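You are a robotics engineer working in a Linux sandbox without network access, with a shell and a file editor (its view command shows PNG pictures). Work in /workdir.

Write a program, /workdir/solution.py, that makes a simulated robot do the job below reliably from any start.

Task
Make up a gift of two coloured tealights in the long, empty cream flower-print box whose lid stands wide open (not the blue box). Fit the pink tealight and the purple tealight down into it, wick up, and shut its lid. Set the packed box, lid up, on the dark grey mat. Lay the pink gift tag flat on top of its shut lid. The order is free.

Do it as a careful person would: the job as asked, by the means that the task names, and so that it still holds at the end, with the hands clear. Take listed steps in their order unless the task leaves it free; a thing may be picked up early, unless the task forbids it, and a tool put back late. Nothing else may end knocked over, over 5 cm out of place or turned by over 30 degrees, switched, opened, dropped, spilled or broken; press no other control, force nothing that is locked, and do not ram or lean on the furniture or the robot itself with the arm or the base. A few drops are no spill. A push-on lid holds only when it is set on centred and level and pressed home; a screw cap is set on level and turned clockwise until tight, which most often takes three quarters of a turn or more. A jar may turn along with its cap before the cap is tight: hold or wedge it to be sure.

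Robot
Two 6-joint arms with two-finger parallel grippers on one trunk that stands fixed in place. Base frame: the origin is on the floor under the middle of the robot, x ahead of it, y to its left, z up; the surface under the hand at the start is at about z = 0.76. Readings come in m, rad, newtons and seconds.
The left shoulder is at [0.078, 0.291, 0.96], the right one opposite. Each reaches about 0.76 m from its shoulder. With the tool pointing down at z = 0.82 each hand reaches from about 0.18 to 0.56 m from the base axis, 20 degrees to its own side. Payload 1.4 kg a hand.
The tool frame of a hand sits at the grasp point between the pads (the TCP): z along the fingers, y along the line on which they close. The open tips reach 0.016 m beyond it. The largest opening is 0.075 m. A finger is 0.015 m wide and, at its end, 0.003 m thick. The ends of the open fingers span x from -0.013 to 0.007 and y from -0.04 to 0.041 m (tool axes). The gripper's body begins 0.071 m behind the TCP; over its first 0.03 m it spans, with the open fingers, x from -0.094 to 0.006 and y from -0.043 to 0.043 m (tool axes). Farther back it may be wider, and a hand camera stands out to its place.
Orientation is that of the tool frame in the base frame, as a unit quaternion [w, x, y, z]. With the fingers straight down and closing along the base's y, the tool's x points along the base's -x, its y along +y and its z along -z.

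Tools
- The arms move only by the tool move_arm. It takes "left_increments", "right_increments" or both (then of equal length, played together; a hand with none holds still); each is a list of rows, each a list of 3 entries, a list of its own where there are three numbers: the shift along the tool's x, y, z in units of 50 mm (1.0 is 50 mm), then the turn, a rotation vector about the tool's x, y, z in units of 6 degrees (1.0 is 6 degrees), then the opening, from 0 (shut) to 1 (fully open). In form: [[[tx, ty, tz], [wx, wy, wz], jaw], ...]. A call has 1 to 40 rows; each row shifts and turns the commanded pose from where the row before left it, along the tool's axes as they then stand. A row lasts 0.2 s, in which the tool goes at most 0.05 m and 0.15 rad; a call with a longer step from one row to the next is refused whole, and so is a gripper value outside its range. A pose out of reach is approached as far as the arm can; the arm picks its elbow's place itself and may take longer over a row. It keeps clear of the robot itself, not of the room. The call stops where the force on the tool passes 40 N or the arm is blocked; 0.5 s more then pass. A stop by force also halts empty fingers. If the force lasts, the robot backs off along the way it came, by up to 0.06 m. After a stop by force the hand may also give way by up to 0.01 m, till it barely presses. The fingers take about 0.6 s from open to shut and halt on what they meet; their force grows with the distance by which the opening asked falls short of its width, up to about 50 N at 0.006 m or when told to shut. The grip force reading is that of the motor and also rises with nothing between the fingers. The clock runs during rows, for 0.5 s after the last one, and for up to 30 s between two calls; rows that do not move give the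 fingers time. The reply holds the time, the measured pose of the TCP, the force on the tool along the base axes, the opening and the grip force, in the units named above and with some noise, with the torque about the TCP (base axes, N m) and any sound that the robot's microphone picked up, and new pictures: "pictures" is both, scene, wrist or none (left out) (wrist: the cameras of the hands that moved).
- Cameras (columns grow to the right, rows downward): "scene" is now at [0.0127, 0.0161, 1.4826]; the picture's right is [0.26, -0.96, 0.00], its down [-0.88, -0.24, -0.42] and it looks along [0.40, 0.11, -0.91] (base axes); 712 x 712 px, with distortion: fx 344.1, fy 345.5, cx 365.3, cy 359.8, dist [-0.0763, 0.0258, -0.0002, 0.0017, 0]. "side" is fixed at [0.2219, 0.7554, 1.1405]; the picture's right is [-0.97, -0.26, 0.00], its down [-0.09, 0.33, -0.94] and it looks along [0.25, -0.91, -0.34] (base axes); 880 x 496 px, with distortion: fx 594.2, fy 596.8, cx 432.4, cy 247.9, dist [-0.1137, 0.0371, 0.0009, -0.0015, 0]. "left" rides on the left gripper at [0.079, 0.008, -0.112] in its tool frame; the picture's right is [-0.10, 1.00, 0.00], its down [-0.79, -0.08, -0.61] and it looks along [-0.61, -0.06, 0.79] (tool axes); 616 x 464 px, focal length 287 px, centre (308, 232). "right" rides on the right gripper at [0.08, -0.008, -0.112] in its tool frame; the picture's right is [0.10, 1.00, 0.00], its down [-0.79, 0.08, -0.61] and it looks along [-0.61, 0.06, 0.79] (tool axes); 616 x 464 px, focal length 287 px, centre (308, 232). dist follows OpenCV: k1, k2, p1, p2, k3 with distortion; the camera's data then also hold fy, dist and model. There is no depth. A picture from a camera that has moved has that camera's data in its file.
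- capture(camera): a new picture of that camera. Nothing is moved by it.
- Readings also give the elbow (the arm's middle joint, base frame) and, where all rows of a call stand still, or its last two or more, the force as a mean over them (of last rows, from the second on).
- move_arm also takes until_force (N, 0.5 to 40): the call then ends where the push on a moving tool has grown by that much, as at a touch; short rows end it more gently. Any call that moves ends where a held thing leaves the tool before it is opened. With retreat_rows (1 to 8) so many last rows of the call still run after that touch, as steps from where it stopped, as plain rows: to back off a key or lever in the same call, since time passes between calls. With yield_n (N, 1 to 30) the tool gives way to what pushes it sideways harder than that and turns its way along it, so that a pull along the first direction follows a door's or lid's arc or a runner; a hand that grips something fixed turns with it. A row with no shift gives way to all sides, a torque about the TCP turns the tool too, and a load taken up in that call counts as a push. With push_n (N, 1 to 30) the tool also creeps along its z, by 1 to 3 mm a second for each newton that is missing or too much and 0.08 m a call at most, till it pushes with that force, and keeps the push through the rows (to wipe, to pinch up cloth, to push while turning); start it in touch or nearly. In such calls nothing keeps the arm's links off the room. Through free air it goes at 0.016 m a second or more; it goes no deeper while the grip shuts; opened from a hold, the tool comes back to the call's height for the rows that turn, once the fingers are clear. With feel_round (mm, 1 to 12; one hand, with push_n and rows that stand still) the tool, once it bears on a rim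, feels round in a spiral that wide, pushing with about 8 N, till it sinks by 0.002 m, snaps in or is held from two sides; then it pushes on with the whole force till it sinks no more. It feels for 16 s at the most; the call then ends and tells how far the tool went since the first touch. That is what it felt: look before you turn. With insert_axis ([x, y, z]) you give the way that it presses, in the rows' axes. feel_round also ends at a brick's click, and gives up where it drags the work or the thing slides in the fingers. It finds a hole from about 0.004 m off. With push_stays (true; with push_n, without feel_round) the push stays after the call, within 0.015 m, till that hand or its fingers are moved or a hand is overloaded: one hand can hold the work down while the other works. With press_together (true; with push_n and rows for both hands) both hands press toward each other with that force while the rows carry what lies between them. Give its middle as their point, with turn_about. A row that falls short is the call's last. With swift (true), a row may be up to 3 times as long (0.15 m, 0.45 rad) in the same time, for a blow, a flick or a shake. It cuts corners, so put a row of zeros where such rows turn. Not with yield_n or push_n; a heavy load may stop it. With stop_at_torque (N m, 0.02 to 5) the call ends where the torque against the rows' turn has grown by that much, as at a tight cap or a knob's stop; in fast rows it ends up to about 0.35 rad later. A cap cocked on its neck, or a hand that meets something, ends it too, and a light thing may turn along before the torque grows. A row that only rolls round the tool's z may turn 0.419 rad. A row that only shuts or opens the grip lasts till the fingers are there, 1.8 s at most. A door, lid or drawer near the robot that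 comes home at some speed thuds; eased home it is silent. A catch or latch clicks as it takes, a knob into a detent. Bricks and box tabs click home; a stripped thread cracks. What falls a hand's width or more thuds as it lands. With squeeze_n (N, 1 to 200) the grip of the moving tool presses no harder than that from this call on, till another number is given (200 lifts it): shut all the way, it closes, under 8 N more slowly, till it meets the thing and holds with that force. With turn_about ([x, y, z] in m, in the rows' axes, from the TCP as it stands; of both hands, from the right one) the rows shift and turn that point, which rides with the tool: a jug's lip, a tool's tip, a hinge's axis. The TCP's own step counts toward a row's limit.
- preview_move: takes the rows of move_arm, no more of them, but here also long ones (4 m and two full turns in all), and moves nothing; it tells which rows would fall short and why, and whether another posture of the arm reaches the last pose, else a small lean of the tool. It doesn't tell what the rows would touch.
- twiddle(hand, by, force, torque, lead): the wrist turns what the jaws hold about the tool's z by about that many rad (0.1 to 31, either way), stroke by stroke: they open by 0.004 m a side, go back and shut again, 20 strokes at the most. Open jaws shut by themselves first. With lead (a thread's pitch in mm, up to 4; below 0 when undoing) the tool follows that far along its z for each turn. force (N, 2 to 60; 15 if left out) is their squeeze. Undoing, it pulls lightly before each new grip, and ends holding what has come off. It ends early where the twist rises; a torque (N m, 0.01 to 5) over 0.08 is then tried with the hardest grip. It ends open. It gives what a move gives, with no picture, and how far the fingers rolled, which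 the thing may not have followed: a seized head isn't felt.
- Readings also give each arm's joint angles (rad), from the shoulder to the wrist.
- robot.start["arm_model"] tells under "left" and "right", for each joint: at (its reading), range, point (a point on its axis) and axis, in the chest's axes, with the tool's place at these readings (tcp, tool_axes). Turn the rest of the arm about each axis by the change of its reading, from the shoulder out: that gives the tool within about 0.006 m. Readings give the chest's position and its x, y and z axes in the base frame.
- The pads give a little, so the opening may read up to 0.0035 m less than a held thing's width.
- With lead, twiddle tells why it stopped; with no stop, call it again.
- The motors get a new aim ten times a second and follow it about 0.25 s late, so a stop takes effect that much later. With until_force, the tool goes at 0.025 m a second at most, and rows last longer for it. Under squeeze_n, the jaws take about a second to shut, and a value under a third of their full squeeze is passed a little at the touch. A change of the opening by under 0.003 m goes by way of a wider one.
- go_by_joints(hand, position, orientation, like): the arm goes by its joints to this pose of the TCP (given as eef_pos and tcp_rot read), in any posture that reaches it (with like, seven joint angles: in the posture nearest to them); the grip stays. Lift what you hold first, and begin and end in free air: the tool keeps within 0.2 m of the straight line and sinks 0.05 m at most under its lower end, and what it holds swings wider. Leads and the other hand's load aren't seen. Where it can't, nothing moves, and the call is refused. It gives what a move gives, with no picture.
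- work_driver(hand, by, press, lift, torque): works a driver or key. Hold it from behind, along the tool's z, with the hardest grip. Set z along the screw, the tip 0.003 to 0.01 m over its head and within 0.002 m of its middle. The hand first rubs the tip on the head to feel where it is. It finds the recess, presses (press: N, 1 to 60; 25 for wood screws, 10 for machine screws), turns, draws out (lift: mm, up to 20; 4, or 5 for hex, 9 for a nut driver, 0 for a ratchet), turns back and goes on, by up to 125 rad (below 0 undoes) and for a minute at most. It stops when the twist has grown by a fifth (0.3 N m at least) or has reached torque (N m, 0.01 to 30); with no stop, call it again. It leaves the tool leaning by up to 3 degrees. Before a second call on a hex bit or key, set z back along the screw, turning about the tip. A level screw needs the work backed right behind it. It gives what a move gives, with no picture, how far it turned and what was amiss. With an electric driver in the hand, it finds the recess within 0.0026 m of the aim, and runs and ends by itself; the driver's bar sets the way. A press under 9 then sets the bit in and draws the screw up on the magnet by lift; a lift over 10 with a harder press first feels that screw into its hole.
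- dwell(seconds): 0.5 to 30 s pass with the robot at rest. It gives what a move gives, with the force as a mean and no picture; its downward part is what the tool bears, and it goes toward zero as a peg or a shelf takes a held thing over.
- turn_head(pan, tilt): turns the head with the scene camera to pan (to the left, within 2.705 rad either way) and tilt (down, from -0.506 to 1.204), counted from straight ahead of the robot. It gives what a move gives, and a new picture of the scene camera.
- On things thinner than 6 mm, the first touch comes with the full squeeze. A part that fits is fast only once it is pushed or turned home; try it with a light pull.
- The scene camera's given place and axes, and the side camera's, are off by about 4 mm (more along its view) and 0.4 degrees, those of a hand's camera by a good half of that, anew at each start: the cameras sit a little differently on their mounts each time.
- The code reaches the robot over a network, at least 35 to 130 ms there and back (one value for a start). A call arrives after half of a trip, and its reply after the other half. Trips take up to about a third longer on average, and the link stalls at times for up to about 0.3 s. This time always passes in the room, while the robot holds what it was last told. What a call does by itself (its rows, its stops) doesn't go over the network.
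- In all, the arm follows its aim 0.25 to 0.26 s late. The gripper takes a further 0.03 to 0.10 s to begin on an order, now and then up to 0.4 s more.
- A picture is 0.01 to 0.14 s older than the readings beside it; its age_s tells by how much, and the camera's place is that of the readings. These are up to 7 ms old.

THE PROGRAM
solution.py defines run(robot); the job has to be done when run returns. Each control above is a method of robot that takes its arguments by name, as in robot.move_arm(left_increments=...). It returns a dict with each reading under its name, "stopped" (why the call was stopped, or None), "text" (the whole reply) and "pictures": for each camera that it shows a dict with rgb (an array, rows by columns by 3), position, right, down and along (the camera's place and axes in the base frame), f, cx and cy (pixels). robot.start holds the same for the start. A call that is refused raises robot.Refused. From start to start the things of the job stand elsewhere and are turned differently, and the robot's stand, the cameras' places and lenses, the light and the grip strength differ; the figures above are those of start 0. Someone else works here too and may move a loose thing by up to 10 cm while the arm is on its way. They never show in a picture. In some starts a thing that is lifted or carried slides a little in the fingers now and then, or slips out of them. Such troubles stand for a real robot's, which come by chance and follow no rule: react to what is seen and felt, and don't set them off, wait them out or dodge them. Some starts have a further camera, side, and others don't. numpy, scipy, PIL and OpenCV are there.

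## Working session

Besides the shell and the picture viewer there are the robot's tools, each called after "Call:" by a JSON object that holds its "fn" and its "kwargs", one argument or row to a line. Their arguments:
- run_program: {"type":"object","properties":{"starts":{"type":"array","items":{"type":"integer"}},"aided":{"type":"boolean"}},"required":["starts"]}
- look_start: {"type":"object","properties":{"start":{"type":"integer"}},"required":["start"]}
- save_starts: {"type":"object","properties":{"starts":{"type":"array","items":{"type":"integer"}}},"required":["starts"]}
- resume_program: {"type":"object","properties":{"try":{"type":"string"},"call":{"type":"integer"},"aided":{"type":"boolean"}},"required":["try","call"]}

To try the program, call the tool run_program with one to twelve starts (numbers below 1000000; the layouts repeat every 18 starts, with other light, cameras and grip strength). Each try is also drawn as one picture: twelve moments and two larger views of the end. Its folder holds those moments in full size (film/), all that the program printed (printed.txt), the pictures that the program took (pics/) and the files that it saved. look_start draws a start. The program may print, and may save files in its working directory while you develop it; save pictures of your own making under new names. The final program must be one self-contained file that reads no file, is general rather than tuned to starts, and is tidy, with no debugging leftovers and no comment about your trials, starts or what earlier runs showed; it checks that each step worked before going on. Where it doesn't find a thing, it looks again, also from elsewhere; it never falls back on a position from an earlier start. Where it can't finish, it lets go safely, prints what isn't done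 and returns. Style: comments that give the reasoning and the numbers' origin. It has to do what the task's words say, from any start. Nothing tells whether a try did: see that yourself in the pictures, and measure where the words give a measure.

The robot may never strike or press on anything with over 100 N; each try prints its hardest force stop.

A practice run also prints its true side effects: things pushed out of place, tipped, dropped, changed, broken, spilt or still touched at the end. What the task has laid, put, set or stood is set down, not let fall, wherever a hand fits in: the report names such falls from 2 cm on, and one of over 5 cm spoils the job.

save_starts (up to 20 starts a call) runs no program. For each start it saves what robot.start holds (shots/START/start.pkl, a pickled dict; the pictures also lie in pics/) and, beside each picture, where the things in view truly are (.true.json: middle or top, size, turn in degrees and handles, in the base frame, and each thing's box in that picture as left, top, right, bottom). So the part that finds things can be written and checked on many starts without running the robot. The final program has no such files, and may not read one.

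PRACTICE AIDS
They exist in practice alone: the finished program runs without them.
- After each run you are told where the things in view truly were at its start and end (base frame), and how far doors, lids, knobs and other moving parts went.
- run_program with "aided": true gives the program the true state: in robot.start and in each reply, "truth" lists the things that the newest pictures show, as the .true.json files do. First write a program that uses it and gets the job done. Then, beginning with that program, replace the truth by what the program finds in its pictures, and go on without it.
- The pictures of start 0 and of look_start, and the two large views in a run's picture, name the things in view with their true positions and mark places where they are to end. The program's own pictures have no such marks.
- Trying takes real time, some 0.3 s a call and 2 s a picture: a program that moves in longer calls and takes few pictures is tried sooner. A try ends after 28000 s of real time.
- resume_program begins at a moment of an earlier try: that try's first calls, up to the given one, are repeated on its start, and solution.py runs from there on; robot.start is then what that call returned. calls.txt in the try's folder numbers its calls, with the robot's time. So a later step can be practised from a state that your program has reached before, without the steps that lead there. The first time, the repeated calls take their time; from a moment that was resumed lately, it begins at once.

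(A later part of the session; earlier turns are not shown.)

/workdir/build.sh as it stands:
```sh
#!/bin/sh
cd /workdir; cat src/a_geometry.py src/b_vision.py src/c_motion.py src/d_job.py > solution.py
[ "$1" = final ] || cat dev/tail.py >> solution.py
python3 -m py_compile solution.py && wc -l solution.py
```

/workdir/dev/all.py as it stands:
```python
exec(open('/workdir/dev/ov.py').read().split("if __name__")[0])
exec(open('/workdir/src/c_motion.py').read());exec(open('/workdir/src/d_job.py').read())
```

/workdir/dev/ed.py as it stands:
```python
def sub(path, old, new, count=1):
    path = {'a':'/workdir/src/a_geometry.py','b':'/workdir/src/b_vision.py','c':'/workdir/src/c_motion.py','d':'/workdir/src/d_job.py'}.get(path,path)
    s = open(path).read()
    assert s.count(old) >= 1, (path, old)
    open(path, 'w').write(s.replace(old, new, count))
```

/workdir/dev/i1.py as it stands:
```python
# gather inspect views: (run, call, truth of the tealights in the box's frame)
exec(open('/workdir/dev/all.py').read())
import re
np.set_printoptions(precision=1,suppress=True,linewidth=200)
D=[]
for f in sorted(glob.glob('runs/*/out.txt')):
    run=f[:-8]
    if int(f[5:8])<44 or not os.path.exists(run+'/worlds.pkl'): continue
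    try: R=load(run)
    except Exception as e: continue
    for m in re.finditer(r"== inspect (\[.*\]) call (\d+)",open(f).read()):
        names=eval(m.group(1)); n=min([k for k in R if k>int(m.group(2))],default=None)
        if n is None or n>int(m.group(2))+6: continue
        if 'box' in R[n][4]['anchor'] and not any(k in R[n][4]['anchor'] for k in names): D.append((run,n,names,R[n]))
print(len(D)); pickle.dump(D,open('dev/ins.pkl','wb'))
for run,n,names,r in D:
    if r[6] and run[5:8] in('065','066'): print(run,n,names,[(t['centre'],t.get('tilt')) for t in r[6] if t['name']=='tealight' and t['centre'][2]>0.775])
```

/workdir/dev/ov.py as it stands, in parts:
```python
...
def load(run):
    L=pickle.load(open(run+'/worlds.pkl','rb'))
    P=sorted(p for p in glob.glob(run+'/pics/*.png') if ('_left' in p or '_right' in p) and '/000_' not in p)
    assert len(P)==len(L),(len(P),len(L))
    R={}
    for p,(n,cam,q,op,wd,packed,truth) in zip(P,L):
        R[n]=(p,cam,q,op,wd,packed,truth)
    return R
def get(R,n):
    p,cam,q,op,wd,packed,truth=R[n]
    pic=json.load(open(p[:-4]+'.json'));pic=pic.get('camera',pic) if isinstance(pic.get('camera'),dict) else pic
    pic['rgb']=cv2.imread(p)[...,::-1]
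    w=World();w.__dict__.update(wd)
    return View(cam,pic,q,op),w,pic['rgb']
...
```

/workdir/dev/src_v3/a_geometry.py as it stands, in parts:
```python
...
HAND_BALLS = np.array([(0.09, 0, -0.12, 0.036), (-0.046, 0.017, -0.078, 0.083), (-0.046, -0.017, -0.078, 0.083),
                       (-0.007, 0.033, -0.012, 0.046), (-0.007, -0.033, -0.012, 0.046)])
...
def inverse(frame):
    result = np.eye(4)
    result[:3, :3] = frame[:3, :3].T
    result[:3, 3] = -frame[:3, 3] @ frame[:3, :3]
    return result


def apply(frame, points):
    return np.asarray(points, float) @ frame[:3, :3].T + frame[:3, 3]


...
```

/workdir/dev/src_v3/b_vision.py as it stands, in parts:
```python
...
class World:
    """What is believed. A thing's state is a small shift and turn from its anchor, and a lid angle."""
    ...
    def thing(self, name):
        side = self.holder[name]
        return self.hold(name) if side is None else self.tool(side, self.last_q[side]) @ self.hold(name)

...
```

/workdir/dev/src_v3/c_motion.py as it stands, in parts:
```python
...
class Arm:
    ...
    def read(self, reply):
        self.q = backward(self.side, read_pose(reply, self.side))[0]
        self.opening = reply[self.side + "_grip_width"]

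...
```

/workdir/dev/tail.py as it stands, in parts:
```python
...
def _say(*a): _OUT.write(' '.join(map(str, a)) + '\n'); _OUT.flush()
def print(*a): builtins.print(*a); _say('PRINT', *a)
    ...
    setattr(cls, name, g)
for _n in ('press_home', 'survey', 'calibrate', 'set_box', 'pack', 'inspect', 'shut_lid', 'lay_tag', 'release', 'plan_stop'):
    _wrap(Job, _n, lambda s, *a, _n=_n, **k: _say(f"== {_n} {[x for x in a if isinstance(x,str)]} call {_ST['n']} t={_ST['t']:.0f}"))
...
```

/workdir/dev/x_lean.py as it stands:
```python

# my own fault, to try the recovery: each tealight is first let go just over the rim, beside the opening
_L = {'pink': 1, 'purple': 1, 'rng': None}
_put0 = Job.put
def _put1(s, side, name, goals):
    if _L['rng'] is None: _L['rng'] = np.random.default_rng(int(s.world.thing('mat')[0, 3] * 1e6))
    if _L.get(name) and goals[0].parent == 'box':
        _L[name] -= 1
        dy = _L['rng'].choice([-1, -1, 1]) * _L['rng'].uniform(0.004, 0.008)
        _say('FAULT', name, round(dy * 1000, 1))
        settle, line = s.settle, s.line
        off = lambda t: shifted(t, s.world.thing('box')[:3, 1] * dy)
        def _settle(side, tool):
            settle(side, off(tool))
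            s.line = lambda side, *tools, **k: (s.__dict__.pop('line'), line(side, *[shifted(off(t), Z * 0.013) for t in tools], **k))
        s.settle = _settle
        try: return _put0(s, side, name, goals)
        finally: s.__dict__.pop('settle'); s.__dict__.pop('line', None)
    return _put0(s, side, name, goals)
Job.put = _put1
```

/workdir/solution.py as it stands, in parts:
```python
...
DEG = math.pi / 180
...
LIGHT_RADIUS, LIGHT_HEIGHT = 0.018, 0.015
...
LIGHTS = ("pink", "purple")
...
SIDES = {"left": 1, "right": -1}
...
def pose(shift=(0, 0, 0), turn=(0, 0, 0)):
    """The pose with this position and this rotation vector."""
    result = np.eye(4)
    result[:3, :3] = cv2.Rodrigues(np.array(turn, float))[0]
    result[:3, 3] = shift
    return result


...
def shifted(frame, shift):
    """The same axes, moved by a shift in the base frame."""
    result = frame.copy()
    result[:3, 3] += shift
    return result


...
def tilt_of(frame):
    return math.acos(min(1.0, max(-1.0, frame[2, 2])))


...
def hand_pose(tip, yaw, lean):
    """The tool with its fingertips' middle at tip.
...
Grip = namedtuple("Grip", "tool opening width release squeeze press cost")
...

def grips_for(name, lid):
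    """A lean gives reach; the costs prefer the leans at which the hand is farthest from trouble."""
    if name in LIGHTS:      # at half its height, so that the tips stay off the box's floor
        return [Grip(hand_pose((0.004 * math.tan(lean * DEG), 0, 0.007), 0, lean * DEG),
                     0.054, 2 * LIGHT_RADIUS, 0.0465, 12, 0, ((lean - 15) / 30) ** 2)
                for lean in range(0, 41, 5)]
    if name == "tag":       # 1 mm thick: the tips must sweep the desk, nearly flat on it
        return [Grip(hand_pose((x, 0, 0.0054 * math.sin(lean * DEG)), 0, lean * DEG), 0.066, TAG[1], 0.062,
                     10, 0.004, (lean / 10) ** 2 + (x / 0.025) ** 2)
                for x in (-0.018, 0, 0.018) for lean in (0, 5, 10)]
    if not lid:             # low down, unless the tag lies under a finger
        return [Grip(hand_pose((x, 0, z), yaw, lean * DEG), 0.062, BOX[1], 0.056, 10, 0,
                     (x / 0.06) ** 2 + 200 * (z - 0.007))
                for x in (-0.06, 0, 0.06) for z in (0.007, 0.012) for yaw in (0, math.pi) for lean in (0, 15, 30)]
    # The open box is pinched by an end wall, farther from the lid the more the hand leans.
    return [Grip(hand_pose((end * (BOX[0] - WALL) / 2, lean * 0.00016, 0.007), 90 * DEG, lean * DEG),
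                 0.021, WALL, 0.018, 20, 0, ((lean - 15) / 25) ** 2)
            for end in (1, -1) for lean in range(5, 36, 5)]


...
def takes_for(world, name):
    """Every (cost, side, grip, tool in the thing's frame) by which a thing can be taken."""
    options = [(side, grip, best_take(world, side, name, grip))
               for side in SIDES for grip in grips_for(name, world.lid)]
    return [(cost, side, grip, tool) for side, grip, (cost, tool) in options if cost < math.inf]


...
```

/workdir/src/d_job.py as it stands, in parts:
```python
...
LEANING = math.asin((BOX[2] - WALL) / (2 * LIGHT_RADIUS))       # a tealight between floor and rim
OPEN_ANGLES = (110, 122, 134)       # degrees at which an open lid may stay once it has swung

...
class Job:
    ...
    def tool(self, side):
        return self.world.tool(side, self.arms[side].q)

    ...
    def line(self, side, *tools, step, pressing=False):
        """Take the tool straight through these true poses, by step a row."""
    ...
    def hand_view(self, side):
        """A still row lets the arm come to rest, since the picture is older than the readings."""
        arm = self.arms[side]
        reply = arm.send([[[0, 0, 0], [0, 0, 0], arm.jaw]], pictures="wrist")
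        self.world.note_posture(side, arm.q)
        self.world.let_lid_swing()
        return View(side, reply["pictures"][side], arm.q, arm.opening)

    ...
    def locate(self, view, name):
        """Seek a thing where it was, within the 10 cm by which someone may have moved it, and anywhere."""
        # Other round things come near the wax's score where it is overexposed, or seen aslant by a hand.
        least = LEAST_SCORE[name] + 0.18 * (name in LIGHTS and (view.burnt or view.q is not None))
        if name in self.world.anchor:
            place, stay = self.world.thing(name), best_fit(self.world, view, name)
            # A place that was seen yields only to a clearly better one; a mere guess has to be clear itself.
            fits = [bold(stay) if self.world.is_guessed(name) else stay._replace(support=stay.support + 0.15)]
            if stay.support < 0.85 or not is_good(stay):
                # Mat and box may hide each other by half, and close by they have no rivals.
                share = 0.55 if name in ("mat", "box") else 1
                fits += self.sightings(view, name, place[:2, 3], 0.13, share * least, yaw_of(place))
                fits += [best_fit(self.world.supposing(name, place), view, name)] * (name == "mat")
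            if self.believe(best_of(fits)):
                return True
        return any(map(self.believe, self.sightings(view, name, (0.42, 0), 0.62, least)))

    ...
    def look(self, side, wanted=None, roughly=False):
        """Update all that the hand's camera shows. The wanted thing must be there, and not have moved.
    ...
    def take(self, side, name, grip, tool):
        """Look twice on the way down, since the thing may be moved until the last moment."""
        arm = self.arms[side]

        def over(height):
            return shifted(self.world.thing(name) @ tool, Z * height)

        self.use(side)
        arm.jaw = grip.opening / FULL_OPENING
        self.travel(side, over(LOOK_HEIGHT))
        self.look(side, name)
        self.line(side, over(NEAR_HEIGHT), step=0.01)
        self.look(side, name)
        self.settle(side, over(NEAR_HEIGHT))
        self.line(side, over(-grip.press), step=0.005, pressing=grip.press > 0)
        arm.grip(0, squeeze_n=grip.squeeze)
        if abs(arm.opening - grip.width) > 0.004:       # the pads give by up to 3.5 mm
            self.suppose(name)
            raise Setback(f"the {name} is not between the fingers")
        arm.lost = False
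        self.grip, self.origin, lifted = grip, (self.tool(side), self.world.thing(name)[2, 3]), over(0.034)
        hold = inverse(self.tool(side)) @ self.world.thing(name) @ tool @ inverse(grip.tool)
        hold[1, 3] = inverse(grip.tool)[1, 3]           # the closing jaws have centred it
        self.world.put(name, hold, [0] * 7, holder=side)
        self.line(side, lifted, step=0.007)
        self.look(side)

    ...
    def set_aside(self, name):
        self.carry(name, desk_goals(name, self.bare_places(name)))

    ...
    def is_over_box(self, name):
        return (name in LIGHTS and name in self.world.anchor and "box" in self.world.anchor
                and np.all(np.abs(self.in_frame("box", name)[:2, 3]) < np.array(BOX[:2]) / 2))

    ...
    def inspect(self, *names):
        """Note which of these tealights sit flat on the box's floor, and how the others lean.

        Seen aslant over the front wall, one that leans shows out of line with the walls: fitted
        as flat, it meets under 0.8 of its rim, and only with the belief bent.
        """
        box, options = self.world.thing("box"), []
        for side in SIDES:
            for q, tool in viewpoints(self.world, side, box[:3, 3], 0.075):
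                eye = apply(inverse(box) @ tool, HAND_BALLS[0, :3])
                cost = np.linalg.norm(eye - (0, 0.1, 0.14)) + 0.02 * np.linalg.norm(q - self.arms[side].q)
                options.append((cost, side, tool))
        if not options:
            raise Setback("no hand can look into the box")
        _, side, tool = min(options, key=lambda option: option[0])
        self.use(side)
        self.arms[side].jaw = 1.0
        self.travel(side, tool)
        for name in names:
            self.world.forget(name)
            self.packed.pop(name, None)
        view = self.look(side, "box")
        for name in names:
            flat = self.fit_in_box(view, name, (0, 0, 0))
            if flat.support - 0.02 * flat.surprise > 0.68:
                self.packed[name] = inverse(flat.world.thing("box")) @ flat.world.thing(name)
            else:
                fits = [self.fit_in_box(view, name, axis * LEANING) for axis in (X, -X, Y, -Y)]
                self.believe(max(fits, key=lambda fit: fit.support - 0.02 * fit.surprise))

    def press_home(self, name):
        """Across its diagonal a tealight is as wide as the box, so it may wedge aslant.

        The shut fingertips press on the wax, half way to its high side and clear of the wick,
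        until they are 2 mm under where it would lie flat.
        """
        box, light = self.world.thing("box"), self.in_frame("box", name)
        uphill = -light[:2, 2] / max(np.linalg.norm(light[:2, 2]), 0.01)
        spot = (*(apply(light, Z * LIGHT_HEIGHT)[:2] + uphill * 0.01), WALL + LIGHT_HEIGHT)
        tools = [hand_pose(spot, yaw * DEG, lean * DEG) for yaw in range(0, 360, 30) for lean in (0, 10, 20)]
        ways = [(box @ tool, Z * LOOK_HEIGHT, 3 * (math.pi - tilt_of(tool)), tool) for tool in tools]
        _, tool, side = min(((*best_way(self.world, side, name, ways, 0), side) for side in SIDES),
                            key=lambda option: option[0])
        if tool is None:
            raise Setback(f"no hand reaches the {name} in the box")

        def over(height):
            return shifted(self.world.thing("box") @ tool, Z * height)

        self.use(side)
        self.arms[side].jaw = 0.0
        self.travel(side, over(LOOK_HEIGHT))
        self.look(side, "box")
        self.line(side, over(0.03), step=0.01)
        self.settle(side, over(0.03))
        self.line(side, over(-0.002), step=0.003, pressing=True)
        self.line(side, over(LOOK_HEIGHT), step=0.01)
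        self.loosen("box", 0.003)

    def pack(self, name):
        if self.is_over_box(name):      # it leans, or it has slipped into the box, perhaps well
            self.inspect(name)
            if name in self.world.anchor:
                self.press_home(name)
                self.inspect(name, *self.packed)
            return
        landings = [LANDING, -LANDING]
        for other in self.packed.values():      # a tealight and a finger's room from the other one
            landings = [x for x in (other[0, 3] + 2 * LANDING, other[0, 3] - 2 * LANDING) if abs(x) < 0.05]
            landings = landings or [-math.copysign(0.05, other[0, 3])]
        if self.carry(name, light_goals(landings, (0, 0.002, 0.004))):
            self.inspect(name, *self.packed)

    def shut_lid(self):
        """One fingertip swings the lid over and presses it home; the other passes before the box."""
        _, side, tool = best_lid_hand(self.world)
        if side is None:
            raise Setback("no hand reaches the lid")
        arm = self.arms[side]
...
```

```bash
cd /workdir && grep -n "== take" -A32 runs/066_start522/out.txt | grep -v " mat \| tag \| purple " | awk 'NR>62 && NR<96' | cut -c1-180; echo; grep -n "== take . *.* pink" runs/066_start524/out.txt; grep -n "fell short" -B9 runs/066_start524/out.txt | grep -v " mat \| tag " | head -12 | cut -c1-180; ls runs/066_start522/pics | grep -E "(left|right).png" | tr '\n' ' '
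```

```text
157-   76 line r to [348.  168.2 817.9] err [ 0.4 -0.1  0.4] rot [0.1 0.2 0. ] f [-0.5, 0.5, -2.1] w 0.0539
158-   77 line r to [348.  168.2 795.9] err [0.8 0.5 4.5] rot [0.2 0.1 0. ] f [-1.2, -0.4, 2.8] w 0.0539
159-   78 grip (0,) -> 0.0352 moved [ 0.  -0.1 -0.5] f [-2.0, -0.7, 2.3]
160-   79 line r to [348.  168.2 829.9] err [ 0.1 -0.2 -4.4] rot [-0.2 -0.   0.1] f [-1.8, -0.8, -2.3] w 0.0352
161-      fit 80 right pink 0.81/32 s3 d [0.5 0.2 0.5] at [348.8 178.  802.1] tilt 21.3 truth-est [  7.2  -5.  -10.1] tilt 25
163-      fit 80 right box 0.55/132 s35 d [-0.1 -0.1  0.8] at [306.7 176.3 769.3] tilt 0.1 yaw 179.1 lid 114 truth-est [ 9.3 -2.3 23.7] tilt 0 BAD
165-== put right pink call 80
166-   81 line r to [333.4 174.3 838.5] err [1.1 3.2 6.9] rot [ 0.7 -0.3 -0.2] f [-2.6, -7.5, -0.9] w 0.035
167-   82 line r to [325.5 174.4 836.1] err [ 0.5 -0.3 -1.5] rot [-0.2  0.3 -0.1] f [3.0, 8.3, -0.1] w 0.035
168-      fit 83 right pink 0.78/32 s1 d [-0.2 -0.2 -0.5] at [338.7 174.4 811.8] tilt 27.4 truth-est [  1.3  -1.4 -10.8] tilt 24
171-      fit 83 right box 0.25/122 s18 d [-0.1  0.1  0.2] at [306.6 176.5 768.6] tilt 0.0 yaw 179.2 lid 116 truth-est [-2.6 -1.5 -4.6] tilt 26 BAD
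172-      fit 83 right box 0.46/122 s15 d [-3.2 17.3 -0.1] at [303.6 193.7 768.4] tilt 0.0 yaw -175.8 lid 117 truth-est [  0.4 -18.7  -4.4] tilt 26 BAD
173-      fit 83 right box 0.34/122 s14 d [-1.4 16.3  0.4] at [305.4 192.7 768.8] tilt 0.0 yaw -176.2 lid 112 truth-est [ -1.4 -17.7  -4.8] tilt 26 BAD
174-      fit 83 right box 0.39/121 s14 d [-1.8 17.1  0.1] at [305.  193.5 768.6] tilt 0.0 yaw -176.0 lid 122 truth-est [ -1.  -18.5  -4.6] tilt 26 BAD
175-      fit 83 right box 0.32/116 s29 d [24.6  6.4  0.7] at [331.4 182.8 769.1] tilt 0.1 yaw 179.2 lid 134 truth-est [-27.4  -7.8  -5.1] tilt 26 BAD
176-PRINT Looking afresh: the box is not where it was
177-   84 grip (0,) -> 0.035 moved [-0.2 -0.   0. ] f [3.1, 5.8, 0.2]
--
205:== take right pink lean 20 at [-4.  0. 22.] call 92
206-   93 line r to [350.  168.5 853.6] err [-0.6  0.8 -5.9] rot [-0.3  0.2  0.2] f [-3.4, -3.2, -0.7] w 0.0538
208-      fit 94 right box 0.89/145 s2 d [ 0.2  0.1 -0. ] at [312.6 175.3 768.1] tilt 0.1 yaw 179.7 lid 130 truth-est [ 7.4 -1.3  0.9] tilt 0
210-      fit 94 right pink 1.00/26 s7 d [0.2 0.5 1. ] at [349.8 178.1 774.2] tilt 19.2 truth-est [ 6.2 -4.1 -7.2] tilt 23
211-   95 line r to [349.7 167.  815.7] err [-0.4  0.8 -0.7] rot [-0.1  0.2 -0. ] f [4.3, 6.1, 0.3] w 0.0538
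213-      fit 96 right box 0.90/130 s3 d [ 0.  -0.1  0.2] at [312.6 175.2 768.3] tilt 0.1 yaw 179.7 lid 130 truth-est [ 7.4 -1.2  0.7] tilt 0
215-      fit 96 right pink 1.00/21 s4 d [ 0.1 -0.5  0.8] at [349.9 177.7 775.1] tilt 20.4 truth-est [ 6.1 -3.7 -8.1] tilt 23
216-   97 line r to [349.6 166.3 816.4] err [ 0.1 -0.  -1.1] rot [-0.3  0.1  0. ] f [3.0, 4.7, -2.3] w 0.0538
217-   98 line r to [349.6 166.3 794.4] err [1.6 0.9 5.7] rot [ 0.4  0.  -0.1] f [-0.4, -1.4, 1.8] w 0.0538
218-   99 grip (0,) -> 0.0348 moved [-0.2  0.1 -1.3] f [-0.4, -0.5, 1.6]
219-   100 line r to [349.6 166.3 828.4] err [-0. -0. -6.] rot [-0.1  0.1 -0.2] f [-0.5, -1.9, -2.6] w 0.0348
220-      fit 101 right pink 0.84/32 s1 d [ 0.3  0.7 -0.4] at [350.5 177.  798.7] tilt 18.9 truth-est [ 8.5 -6.  -9.7] tilt 22
222-      fit 101 right box 0.41/147 s16 d [-0.1 -0.2  0.7] at [312.4 175.2 768.8] tilt 0.1 yaw 179.6 lid 131 truth-est [ 9.6 -3.2 22.2] tilt 1 BAD
224-== put right pink call 101
225-   102 line r to [344.  171.8 840. ] err [ 0.8 -0.5  7.3] rot [ 0.5 -0.1  0.1] f [-4.8, -7.2, -0.4] w 0.0348

92:== take right pink lean 20 at [-4.  0. 22.] call 44
147:== take left pink lean 15 at [-3.1  0.  22.5] call 69
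183:== take left pink lean 20 at [-4.  0. 22.] call 84
211:== take left pink lean 15 at [-3.1  0.  22.5] call 95
153-      fit 73 left pink 0.43/21 s2 d [3.5 2.5 0. ] at [301.3 133.5 772.5] tilt 0.0 truth-est [-13.3  -6.5  -4.5] tilt 43 BAD
154-      fit 73 left pink 1.00/16 s13 d [ 2.  -4.3  1.8] at [299.8 126.7 774.3] tilt 48.8 truth-est [-11.8   0.3  -6.3] tilt 43
155-   74 line l to [286.7 119.7 813.3] err [ 6.3 -1.4  7.3] rot [-1.1  2.2  1.6] f [3.9, 0.2, 2.3] w 0.054
157-      fit 75 left box 0.85/98 s2 d [ 0.  -0.  -0.1] at [277.  143.2 768. ] tilt 0.1 yaw 134.3 lid 110 truth-est [-10.    0.8   1. ] tilt 0
158-      fit 75 left pink 1.00/30 s7 d [4.2 1.7 8.7] at [304.  128.5 783. ] tilt 48.5 truth-est [-16.   -1.5 -15. ] tilt 43
159-   76 line l to [290.8 121.9 822.1] err [ 2.1 -2.8  1.3] rot [-0.6  0.4  1.1] f [3.4, -3.6, -0.4] w 0.054
160-   77 line l to [290.8 121.9 822.1] err [ 2.1 -2.8  1.3] rot [-0.6  0.4  1.1] f [4.0, -1.8, -0.7] w 0.054
161-   TEXT 78 left hand out of reach, approached as far as the arm can: row 1 (row 1: the arm would meet the robot's body; short by 0.011 m and 0.017 rad)
162:PRINT Looking afresh: the left arm stopped: it fell short
--
182-   packed {}
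183-== take left pink lean 20 at [-4.  0. 22.] call 84
000_left.png 000_right.png 007_left.png 011_left.png 014_left.png 021_right.png 025_right.png 028_right.png 034_left.png 036_left.png 043_left.png 048_left.png 050_left.png 062_right.png 065_right.png 072_right.png 076_right.png 078_right.png 086_right.png 091_right.png 094_right.png 096_right.png 103_right.png 106_right.png 117_right.png 119_right.png 122_right.png 127_right.png 131_right.png 141_right.png 146_left.png 148_left.png 155_left.png 160_left.png 172_left.png 175_left.png 178_left.png 182_right.png 186_right.png 188_right.png 192_right.png 
```

```bash
cd /workdir && python3 dev/i1.py >/dev/null; cat dev/mkres.py; cat > dev/i4.py <<'E'
exec(open('/workdir/dev/all.py').read())
D=pickle.load(open('dev/ins.pkl','rb'))
R={(e[0],e[1],e[2]):e for e in pickle.load(open('dev/ins_r.pkl','rb'))}
A=[]
for run,n,names,x in D:
    p,cam,q,op,wd,packed,truth=x
    w=World();w.__dict__.update(wd)
    eye=apply(inverse(w.thing('box'))@w.tool(cam,q),HAND_BALLS[0,:3])
    a=math.degrees(math.atan2(eye[1],eye[2]-0.02))
    if '067_start522' in run: print(run,n,eye*1000,round(a))
    for name in names:
        e=R.get((run[5:],n,name))
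        if e and not e[3]:
            sc=[r[2]-0.02*r[4] for r in e[4]]; A.append((a,np.linalg.norm(eye),sc[0],sc[2]))
A=np.array(A)
for lo in range(-10,60,5):
    m=(A[:,0]>=lo)&(A[:,0]<lo+5)
    if m.any(): print(lo,m.sum(),'dist',A[m,1].mean()*1000//1,'flat',np.percentile(A[m,2],[0,50])*100,'front-lean',np.percentile(A[m,3],[50,100])*100)
E
python3 dev/i4.py
```

```text
# mkres.py run call [loose thing]: append a harness that starts with the belief logged at or before that call
import pickle,sys,base64
L=pickle.load(open(f'/workdir/runs/{sys.argv[1]}/worlds.pkl','rb'))
e=[e for e in L if e[0]<=int(sys.argv[2])][-1]
blob=base64.b64encode(pickle.dumps((e[4],e[5]))).decode()
open('/workdir/solution.py','a').write(f'''
import base64
_init = Job.__init__
def _resumed(s, robot):
    _init(s, robot)
    d, s.packed = pickle.loads(base64.b64decode("{blob}"))
    s.world.__dict__.update(d); s.calibrated = True
    for n in list(s.world.anchor):
        if s.world.holder[n]: s.suppose(n)
    for a in s.arms.values(): a.jaw = a.opening / FULL_OPENING
    if distance(s.world.thing('box'), s.world.thing('mat')) < 0.03: s.bench = s.world.thing('box')
Job.__init__ = _resumed
_wrap(Job, 'set_aside', lambda s, n: _say(f'PRINT aside {{n}}'))
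''')
runs/067_start522 65 [  1.8 126.7 181.4] 38
runs/067_start522 69 [ -4.7 127.9 173.9] 40
runs/067_start522 78 [ -0.  126.8 180.2] 38
runs/067_start522 83 [ -2.6 127.3 181.5] 38
runs/067_start522 95 [ -1.  127.  179.2] 39
runs/067_start522 105 [ -4.3 130.6 178.6] 39
runs/067_start522 110 [ -1.9 128.2 179.7] 39
runs/067_start522 120 [ -1.1 125.2 180.2] 38
runs/067_start522 125 [ -2.6 128.3 179.3] 39
runs/067_start522 134 [ -0.1 127.7 181.7] 38
runs/067_start522 139 [ -1.  128.5 176.9] 39
runs/067_start522 148 [ -1.3  75.1 204.1] 22
runs/067_start522 172 [ -0.8  73.9 206.4] 22
20 44 dist 218.0 flat [80.8 96.8] front-lean [84.  98.9]
30 12 dist 219.0 flat [84.2 94. ] front-lean [55.5 72.5]
35 184 dist 218.0 flat [-23.6  96.3] front-lean [57.7 82.7]
50 5 dist 218.0 flat [88.2 94.3] front-lean [57.7 67.7]
```

```bash
cd /workdir && python3 - <<'E'
exec(open('/workdir/dev/ed.py').read())
s=open('src/d_job.py').read()
a=s.index('    def press_home(self, name):'); b=s.index('    def pack(self, name):')
open('src/d_job.py','w').write(s[:a]+s[b:])
sub('d','''            if name in self.world.anchor:
                self.press_home(name)
                self.inspect(name, *self.packed)
            return
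''','''            if name in self.world.anchor:
                self.set_aside(name)
            return
''')
sub('d','''                cost = np.linalg.norm(eye - (0, 0.1, 0.14)) + 0.02 * np.linalg.norm(q - self.arms[side].q)
''','''                # From too steep above, a disc that leans to the eye looks just like a flat one.
                steep = eye[2] > math.cos(28 * DEG) * np.linalg.norm(eye)
                cost = (np.linalg.norm(eye - (0, 0.12, 0.16)) + 0.15 * steep
                        + 0.02 * np.linalg.norm(q - self.arms[side].q))
''')
sub('c','''    if name in LIGHTS:      # at half its height, so that the tips stay off the box's floor
        return [Grip(hand_pose((0.004 * math.tan(lean * DEG), 0, 0.007), 0, lean * DEG),
                     0.054, 2 * LIGHT_RADIUS, 0.0465, 12, 0, ((lean - 15) / 30) ** 2)
                for lean in range(0, 41, 5)]''','''    if name in LIGHTS:      # at half its height, so that the tips stay off the box's floor
        return [Grip(hand_pose((0.004 * math.tan(lean * DEG), 0, 0.007), 0, lean * DEG),
                     0.054, 2 * LIGHT_RADIUS, 0.0465, 12, 0, ((lean - 15) / 30) ** 2)
                for lean in range(-5 * round(slant / (5 * DEG)), 41, 5)]''')
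sub('c','def grips_for(name, lid):','def grips_for(name, lid, slant=0):')
sub('c','''               for side in SIDES for grip in grips_for(name, world.lid)]''','''               for side in SIDES for grip in grips_for(name, world.lid, tilt_of(world.thing(name)))]''')
sub('d','''        self.line(side, lifted, step=0.007)
''','''        if wedged:
            light = self.world.thing(name)
            middle, axis = pose(apply(light, Z * LIGHT_HEIGHT / 2)), np.cross(Z, light[:3, 2])
            rocked = shifted(middle @ pose(turn=axis / np.linalg.norm(axis) * ROCK) @ inverse(middle) @ self.tool(side), -Z * PRESS)
            self.line(side, rocked, step=0.003, pressing=True)
            _say('ROCKED'); self.hand_view(side); _say([(t['name'], t['centre'], t.get('tilt')) for t in _ST['truth'] if t['name'] in ('tealight', 'flowered gift box')])
            lifted = shifted(rocked, Z * 0.034)
        self.line(side, lifted, step=0.007)
''')
sub('d','''        arm.lost = False
        self.grip,''','''        arm.lost, wedged = False, self.is_over_box(name)
        self.grip,''')
sub('d','''OPEN_ANGLES = (110''','''ROCK, PRESS = 18 * DEG, 0.002
OPEN_ANGLES = (110''')
E
sed -i "s/for _n in ('press_home', 'survey', /for _n in ('survey', /" dev/tail.py
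cat > dev/x_one.py <<'E'

# stop after the first take
class _Stop(BaseException): pass
_take0 = Job.take
def _take1(s, *a):
    try: _take0(s, *a)
    finally: print('AFTER', [(t['name'], t['centre'], t.get('tilt')) for t in _ST['truth'] if t['name'] in ('tealight', 'flowered gift box') and 'centre' in t])
    raise _Stop()
Job.take = _take1
_run1 = run
def run(robot):
    try: _run1(robot)
    except _Stop: pass
E
sed -i "s/if t\['name'\] in ('tealight', 'flowered gift box')\])/if t['name'] in ('tealight', 'flowered gift box') and 'centre' in t])/" src/d_job.py
./build.sh && python3 dev/mkres.py 066_start522 70 && cat dev/x_one.py >> solution.py
```

```text
1838 solution.py
```

Call:
{"fn": "resume_program", "kwargs": {
  "try": "066_start522",
  "call": 70,
  "aided": true
}}

```text
start 522: the program ran to its end; ended at 249 s after 15 calls; force stops 0; side effects: spare tealight is still touched; picture: runs/068_start522/film.png
truly, at the start (base frame, m): tealight middle [0.5, -0.063, 0.772], turned -110.0 degrees; flowered gift box top [0.485, 0.055, 0.766], turned 99.0 degrees; tealight middle [0.516, 0.274, 0.767], turned -159.0 degrees; flowered gift box lid middle [0.455, 0.05, 0.805], turned to 120.2 degrees (shut 0.0, open 135.0); flowered gift box middle [0.485, 0.055, 0.774], turned 99.0 degrees; piercing mat top [0.312, 0.18, 0.769], turned 148.0 degrees; chipboard tag middle [0.333, -0.18, 0.761], turned 6.0 degrees; piercing mat middle [0.312, 0.18, 0.764], turned 152.0 degrees; peach paper sheet middle [0.495, -0.4, 0.76], its own corners [[0.417, -0.298, 0.761], [0.425, -0.508, 0.76], [0.573, -0.502, 0.76], [0.565, -0.292, 0.76]], 100% lying open; powdered tag middle [0.455, -0.625, 0.761], turned -85.0 degrees; ribbon middle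 [0.55, 0.137, 0.771], its own corners [[0.52, 0.152, 0.776], [0.52, 0.152, 0.767], [0.531, 0.107, 0.767], [0.53, 0.107, 0.776]], 13% lying open; peach ribbon spool middle [0.552, 0.137, 0.771], turned -90.0 degrees; chipboard tag middle [0.465, 0.4, 0.761], turned -82.0 degrees; rubber stamp middle [0.63, -0.44, 0.773], turned -80.0 degrees; glue stick middle [0.64, -0.53, 0.808], turned -90.0 degrees; paper piercer middle [0.582, 0.034, 0.77], turned -64.0 degrees
truly, at the end (base frame, m): tealight middle [0.353, 0.176, 0.807], turned -54.0 degrees; flowered gift box top [0.315, 0.177, 0.769], turned -2.0 degrees; tealight middle [0.516, 0.274, 0.767], turned -159.0 degrees; flowered gift box lid middle [0.316, 0.212, 0.805], turned to 135.0 degrees (shut 0.0, open 135.0); flowered gift box middle [0.315, 0.177, 0.778], turned -2.0 degrees; piercing mat top [0.312, 0.18, 0.769], turned 148.0 degrees; chipboard tag middle [0.333, -0.18, 0.761], turned 6.0 degrees; piercing mat middle [0.312, 0.18, 0.764], turned 152.0 degrees; ribbon middle [0.55, 0.137, 0.771], its own corners [[0.52, 0.152, 0.776], [0.52, 0.152, 0.767], [0.531, 0.107, 0.767], [0.53, 0.107, 0.776]], 13% lying open; peach ribbon spool middle [0.552, 0.137, 0.771], turned -90.0 degrees; chipboard tag middle [0.465, 0.4, 0.761], turned -82.0 degrees; grid pad middle [0.57, 0.002, 0.762], turned -90.0 degrees; paper piercer middle [0.582, 0.034, 0.77], turned -64.0 degrees; chipboard tag middle [0.54, 0.41, 0.761], turned -96.0 degrees; bead pot lid middle [0.66, 0.258, 0.784], turned -90.0 degrees; bead pot middle [0.663, 0.258, 0.773], turned -90.0 degrees
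truly, parts that move: flowered gift box lid turns from 0 (shut) to 135 (open) degrees: 120.2 at the start, 120.2 to 135 on the way, 135 at the end; green gift box lid turns from 0 (shut) to 135 (open) degrees: -0 at the start, -0 to -0 on the way, -0 at the end
AFTER [('tealight', [0.353, 0.176, 0.807], 35), ('tealight', [0.516, 0.274, 0.767], 0), ('flowered gift box', [0.315, 0.177, 0.778], 0)]
```

```bash
cd /workdir && grep -A40 "== take" runs/068_start522/out.txt | grep -v " mat \| tag \| purple " | cut -c1-170; python3 - <<'E'
exec(open('/workdir/dev/ed.py').read())
s=open('/workdir/src/d_job.py').read()
a=s.index("        if wedged:\n"); b=s.index("        self.line(side, lifted, step=0.007)\n")
open('/workdir/src/d_job.py','w').write(s[:a]+s[b:])
sub('d','''        arm.lost, wedged = False, self.is_over_box(name)
''','''        arm.lost = False
''')
sub('d','''        self.line(side, lifted, step=0.007)
        self.look(side)
''','''        if self.is_over_box(name):
            lifted = shifted(self.rock(side, name), Z * 0.034)
        self.line(side, lifted, step=0.007)
        self.look(side, "box" if self.is_over_box(name) else None, roughly=True)

    def rock(self, side, name):
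        """Free a tealight that leans in the box, which else comes up with it; tell the tool's pose.

        Tipped by 23 degrees, its diagonal spans the box. Tipped on by 18 about its middle, it is
        2 mm narrower, and its low edge holds the box down meanwhile.
        """
        light = self.world.thing(name)
        middle, axis = pose(apply(light, Z * LIGHT_HEIGHT / 2)), np.cross(Z, light[:3, 2])
        turn = pose(turn=axis / max(np.linalg.norm(axis), 0.1) * 18 * DEG)
        tool = shifted(middle @ turn @ inverse(middle) @ self.tool(side), -Z * 0.002)
        self.line(side, tool, step=0.003, pressing=True)
        return tool
''')
sub('d','''ROCK, PRESS = 18 * DEG, 0.002
''','')
E
./build.sh && cat dev/x_lean.py >> solution.py
```

```text
== take right pink lean 10 at [-2.1  0.  22.8] call 4
   5 line r to [347.5 165.6 856.7] err [-1.9 -0.1 -5.3] rot [-0.4  0.3  0.3] f [2.8, 4.3, -0.3] w 0.054
      fit 6 right box 0.88/140 s2 d [0.  0.1 0.1] at [307.  176.2 768.4] tilt 0.1 yaw 179.4 lid 120 truth-est [ 7.  -0.2  0.6] tilt 0
      fit 6 right pink 1.00/24 s6 d [-1.6  0.3 -2.7] at [347. 180. 776.] tilt 27.6 truth-est [ 6. -5. -9.] tilt 25
   7 line r to [349.  167.8 817.2] err [-0.8  0.5  5.2] rot [ 0.3 -0.3 -0.5] f [1.0, 2.0, 0.3] w 0.054
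      fit 8 right box 0.87/125 s0 d [-0.  0.  0.] at [307.  176.1 768.6] tilt 0.1 yaw 179.4 lid 121 truth-est [ 7.  -0.1  0.4] tilt 0
      fit 8 right pink 1.00/23 s2 d [-0.1 -0.5  0.4] at [346.9 179.4 776.3] tilt 26.6 truth-est [ 6.1 -4.4 -9.3] tilt 25
   9 line r to [348.9 167.6 817.7] err [ 0.9 -0.4 -0.4] rot [-0.1  0.2  0.2] f [-4.5, -4.9, 0.0] w 0.054
   10 line r to [348.9 167.6 795.7] err [-1.8 -0.2  0.1] rot [-0.1  0.1 -0. ] f [0.7, 0.1, 1.9] w 0.054
   11 grip (0,) -> 0.0348 moved [ 0.6 -1.1 -3.9] f [-1.8, -2.3, 0.7]
   12 line r to [347.9 165.2 786.4] err [2.7 4.4 6.3] rot [ 0.7 -0.5 -0.3] f [3.0, 1.7, 1.9] w 0.0346
ROCKED
[('tealight', [0.358, 0.18, 0.787], 36), ('tealight', [0.516, 0.274, 0.767], 0), ('flowered gift box', [0.315, 0.179, 0.778], 0)]
   14 line r to [347.9 165.2 820.4] err [-0.8 -1.  -6.2] rot [-0.4  0.6 -0.2] f [0.5, 1.4, -3.0] w 0.0346
      fit 15 right pink 1.00/32 s5 d [0.5 0.5 0.8] at [345. 182. 804.] tilt 35.1 truth-est [  8.  -6. -16.] tilt 35
      fit 15 right box 0.75/141 s5 d [ 0.  -0.1  0.3] at [307.  176.1 768.8] tilt 0.2 yaw 179.4 lid 122 truth-est [8.  0.9 0.2] tilt 0
PRINT AFTER [('tealight', [0.353, 0.176, 0.807], 35), ('tealight', [0.516, 0.274, 0.767], 0), ('flowered gift box', [0.315, 0.177, 0.778], 0)]
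END t=248 cpu=4
1845 solution.py
```

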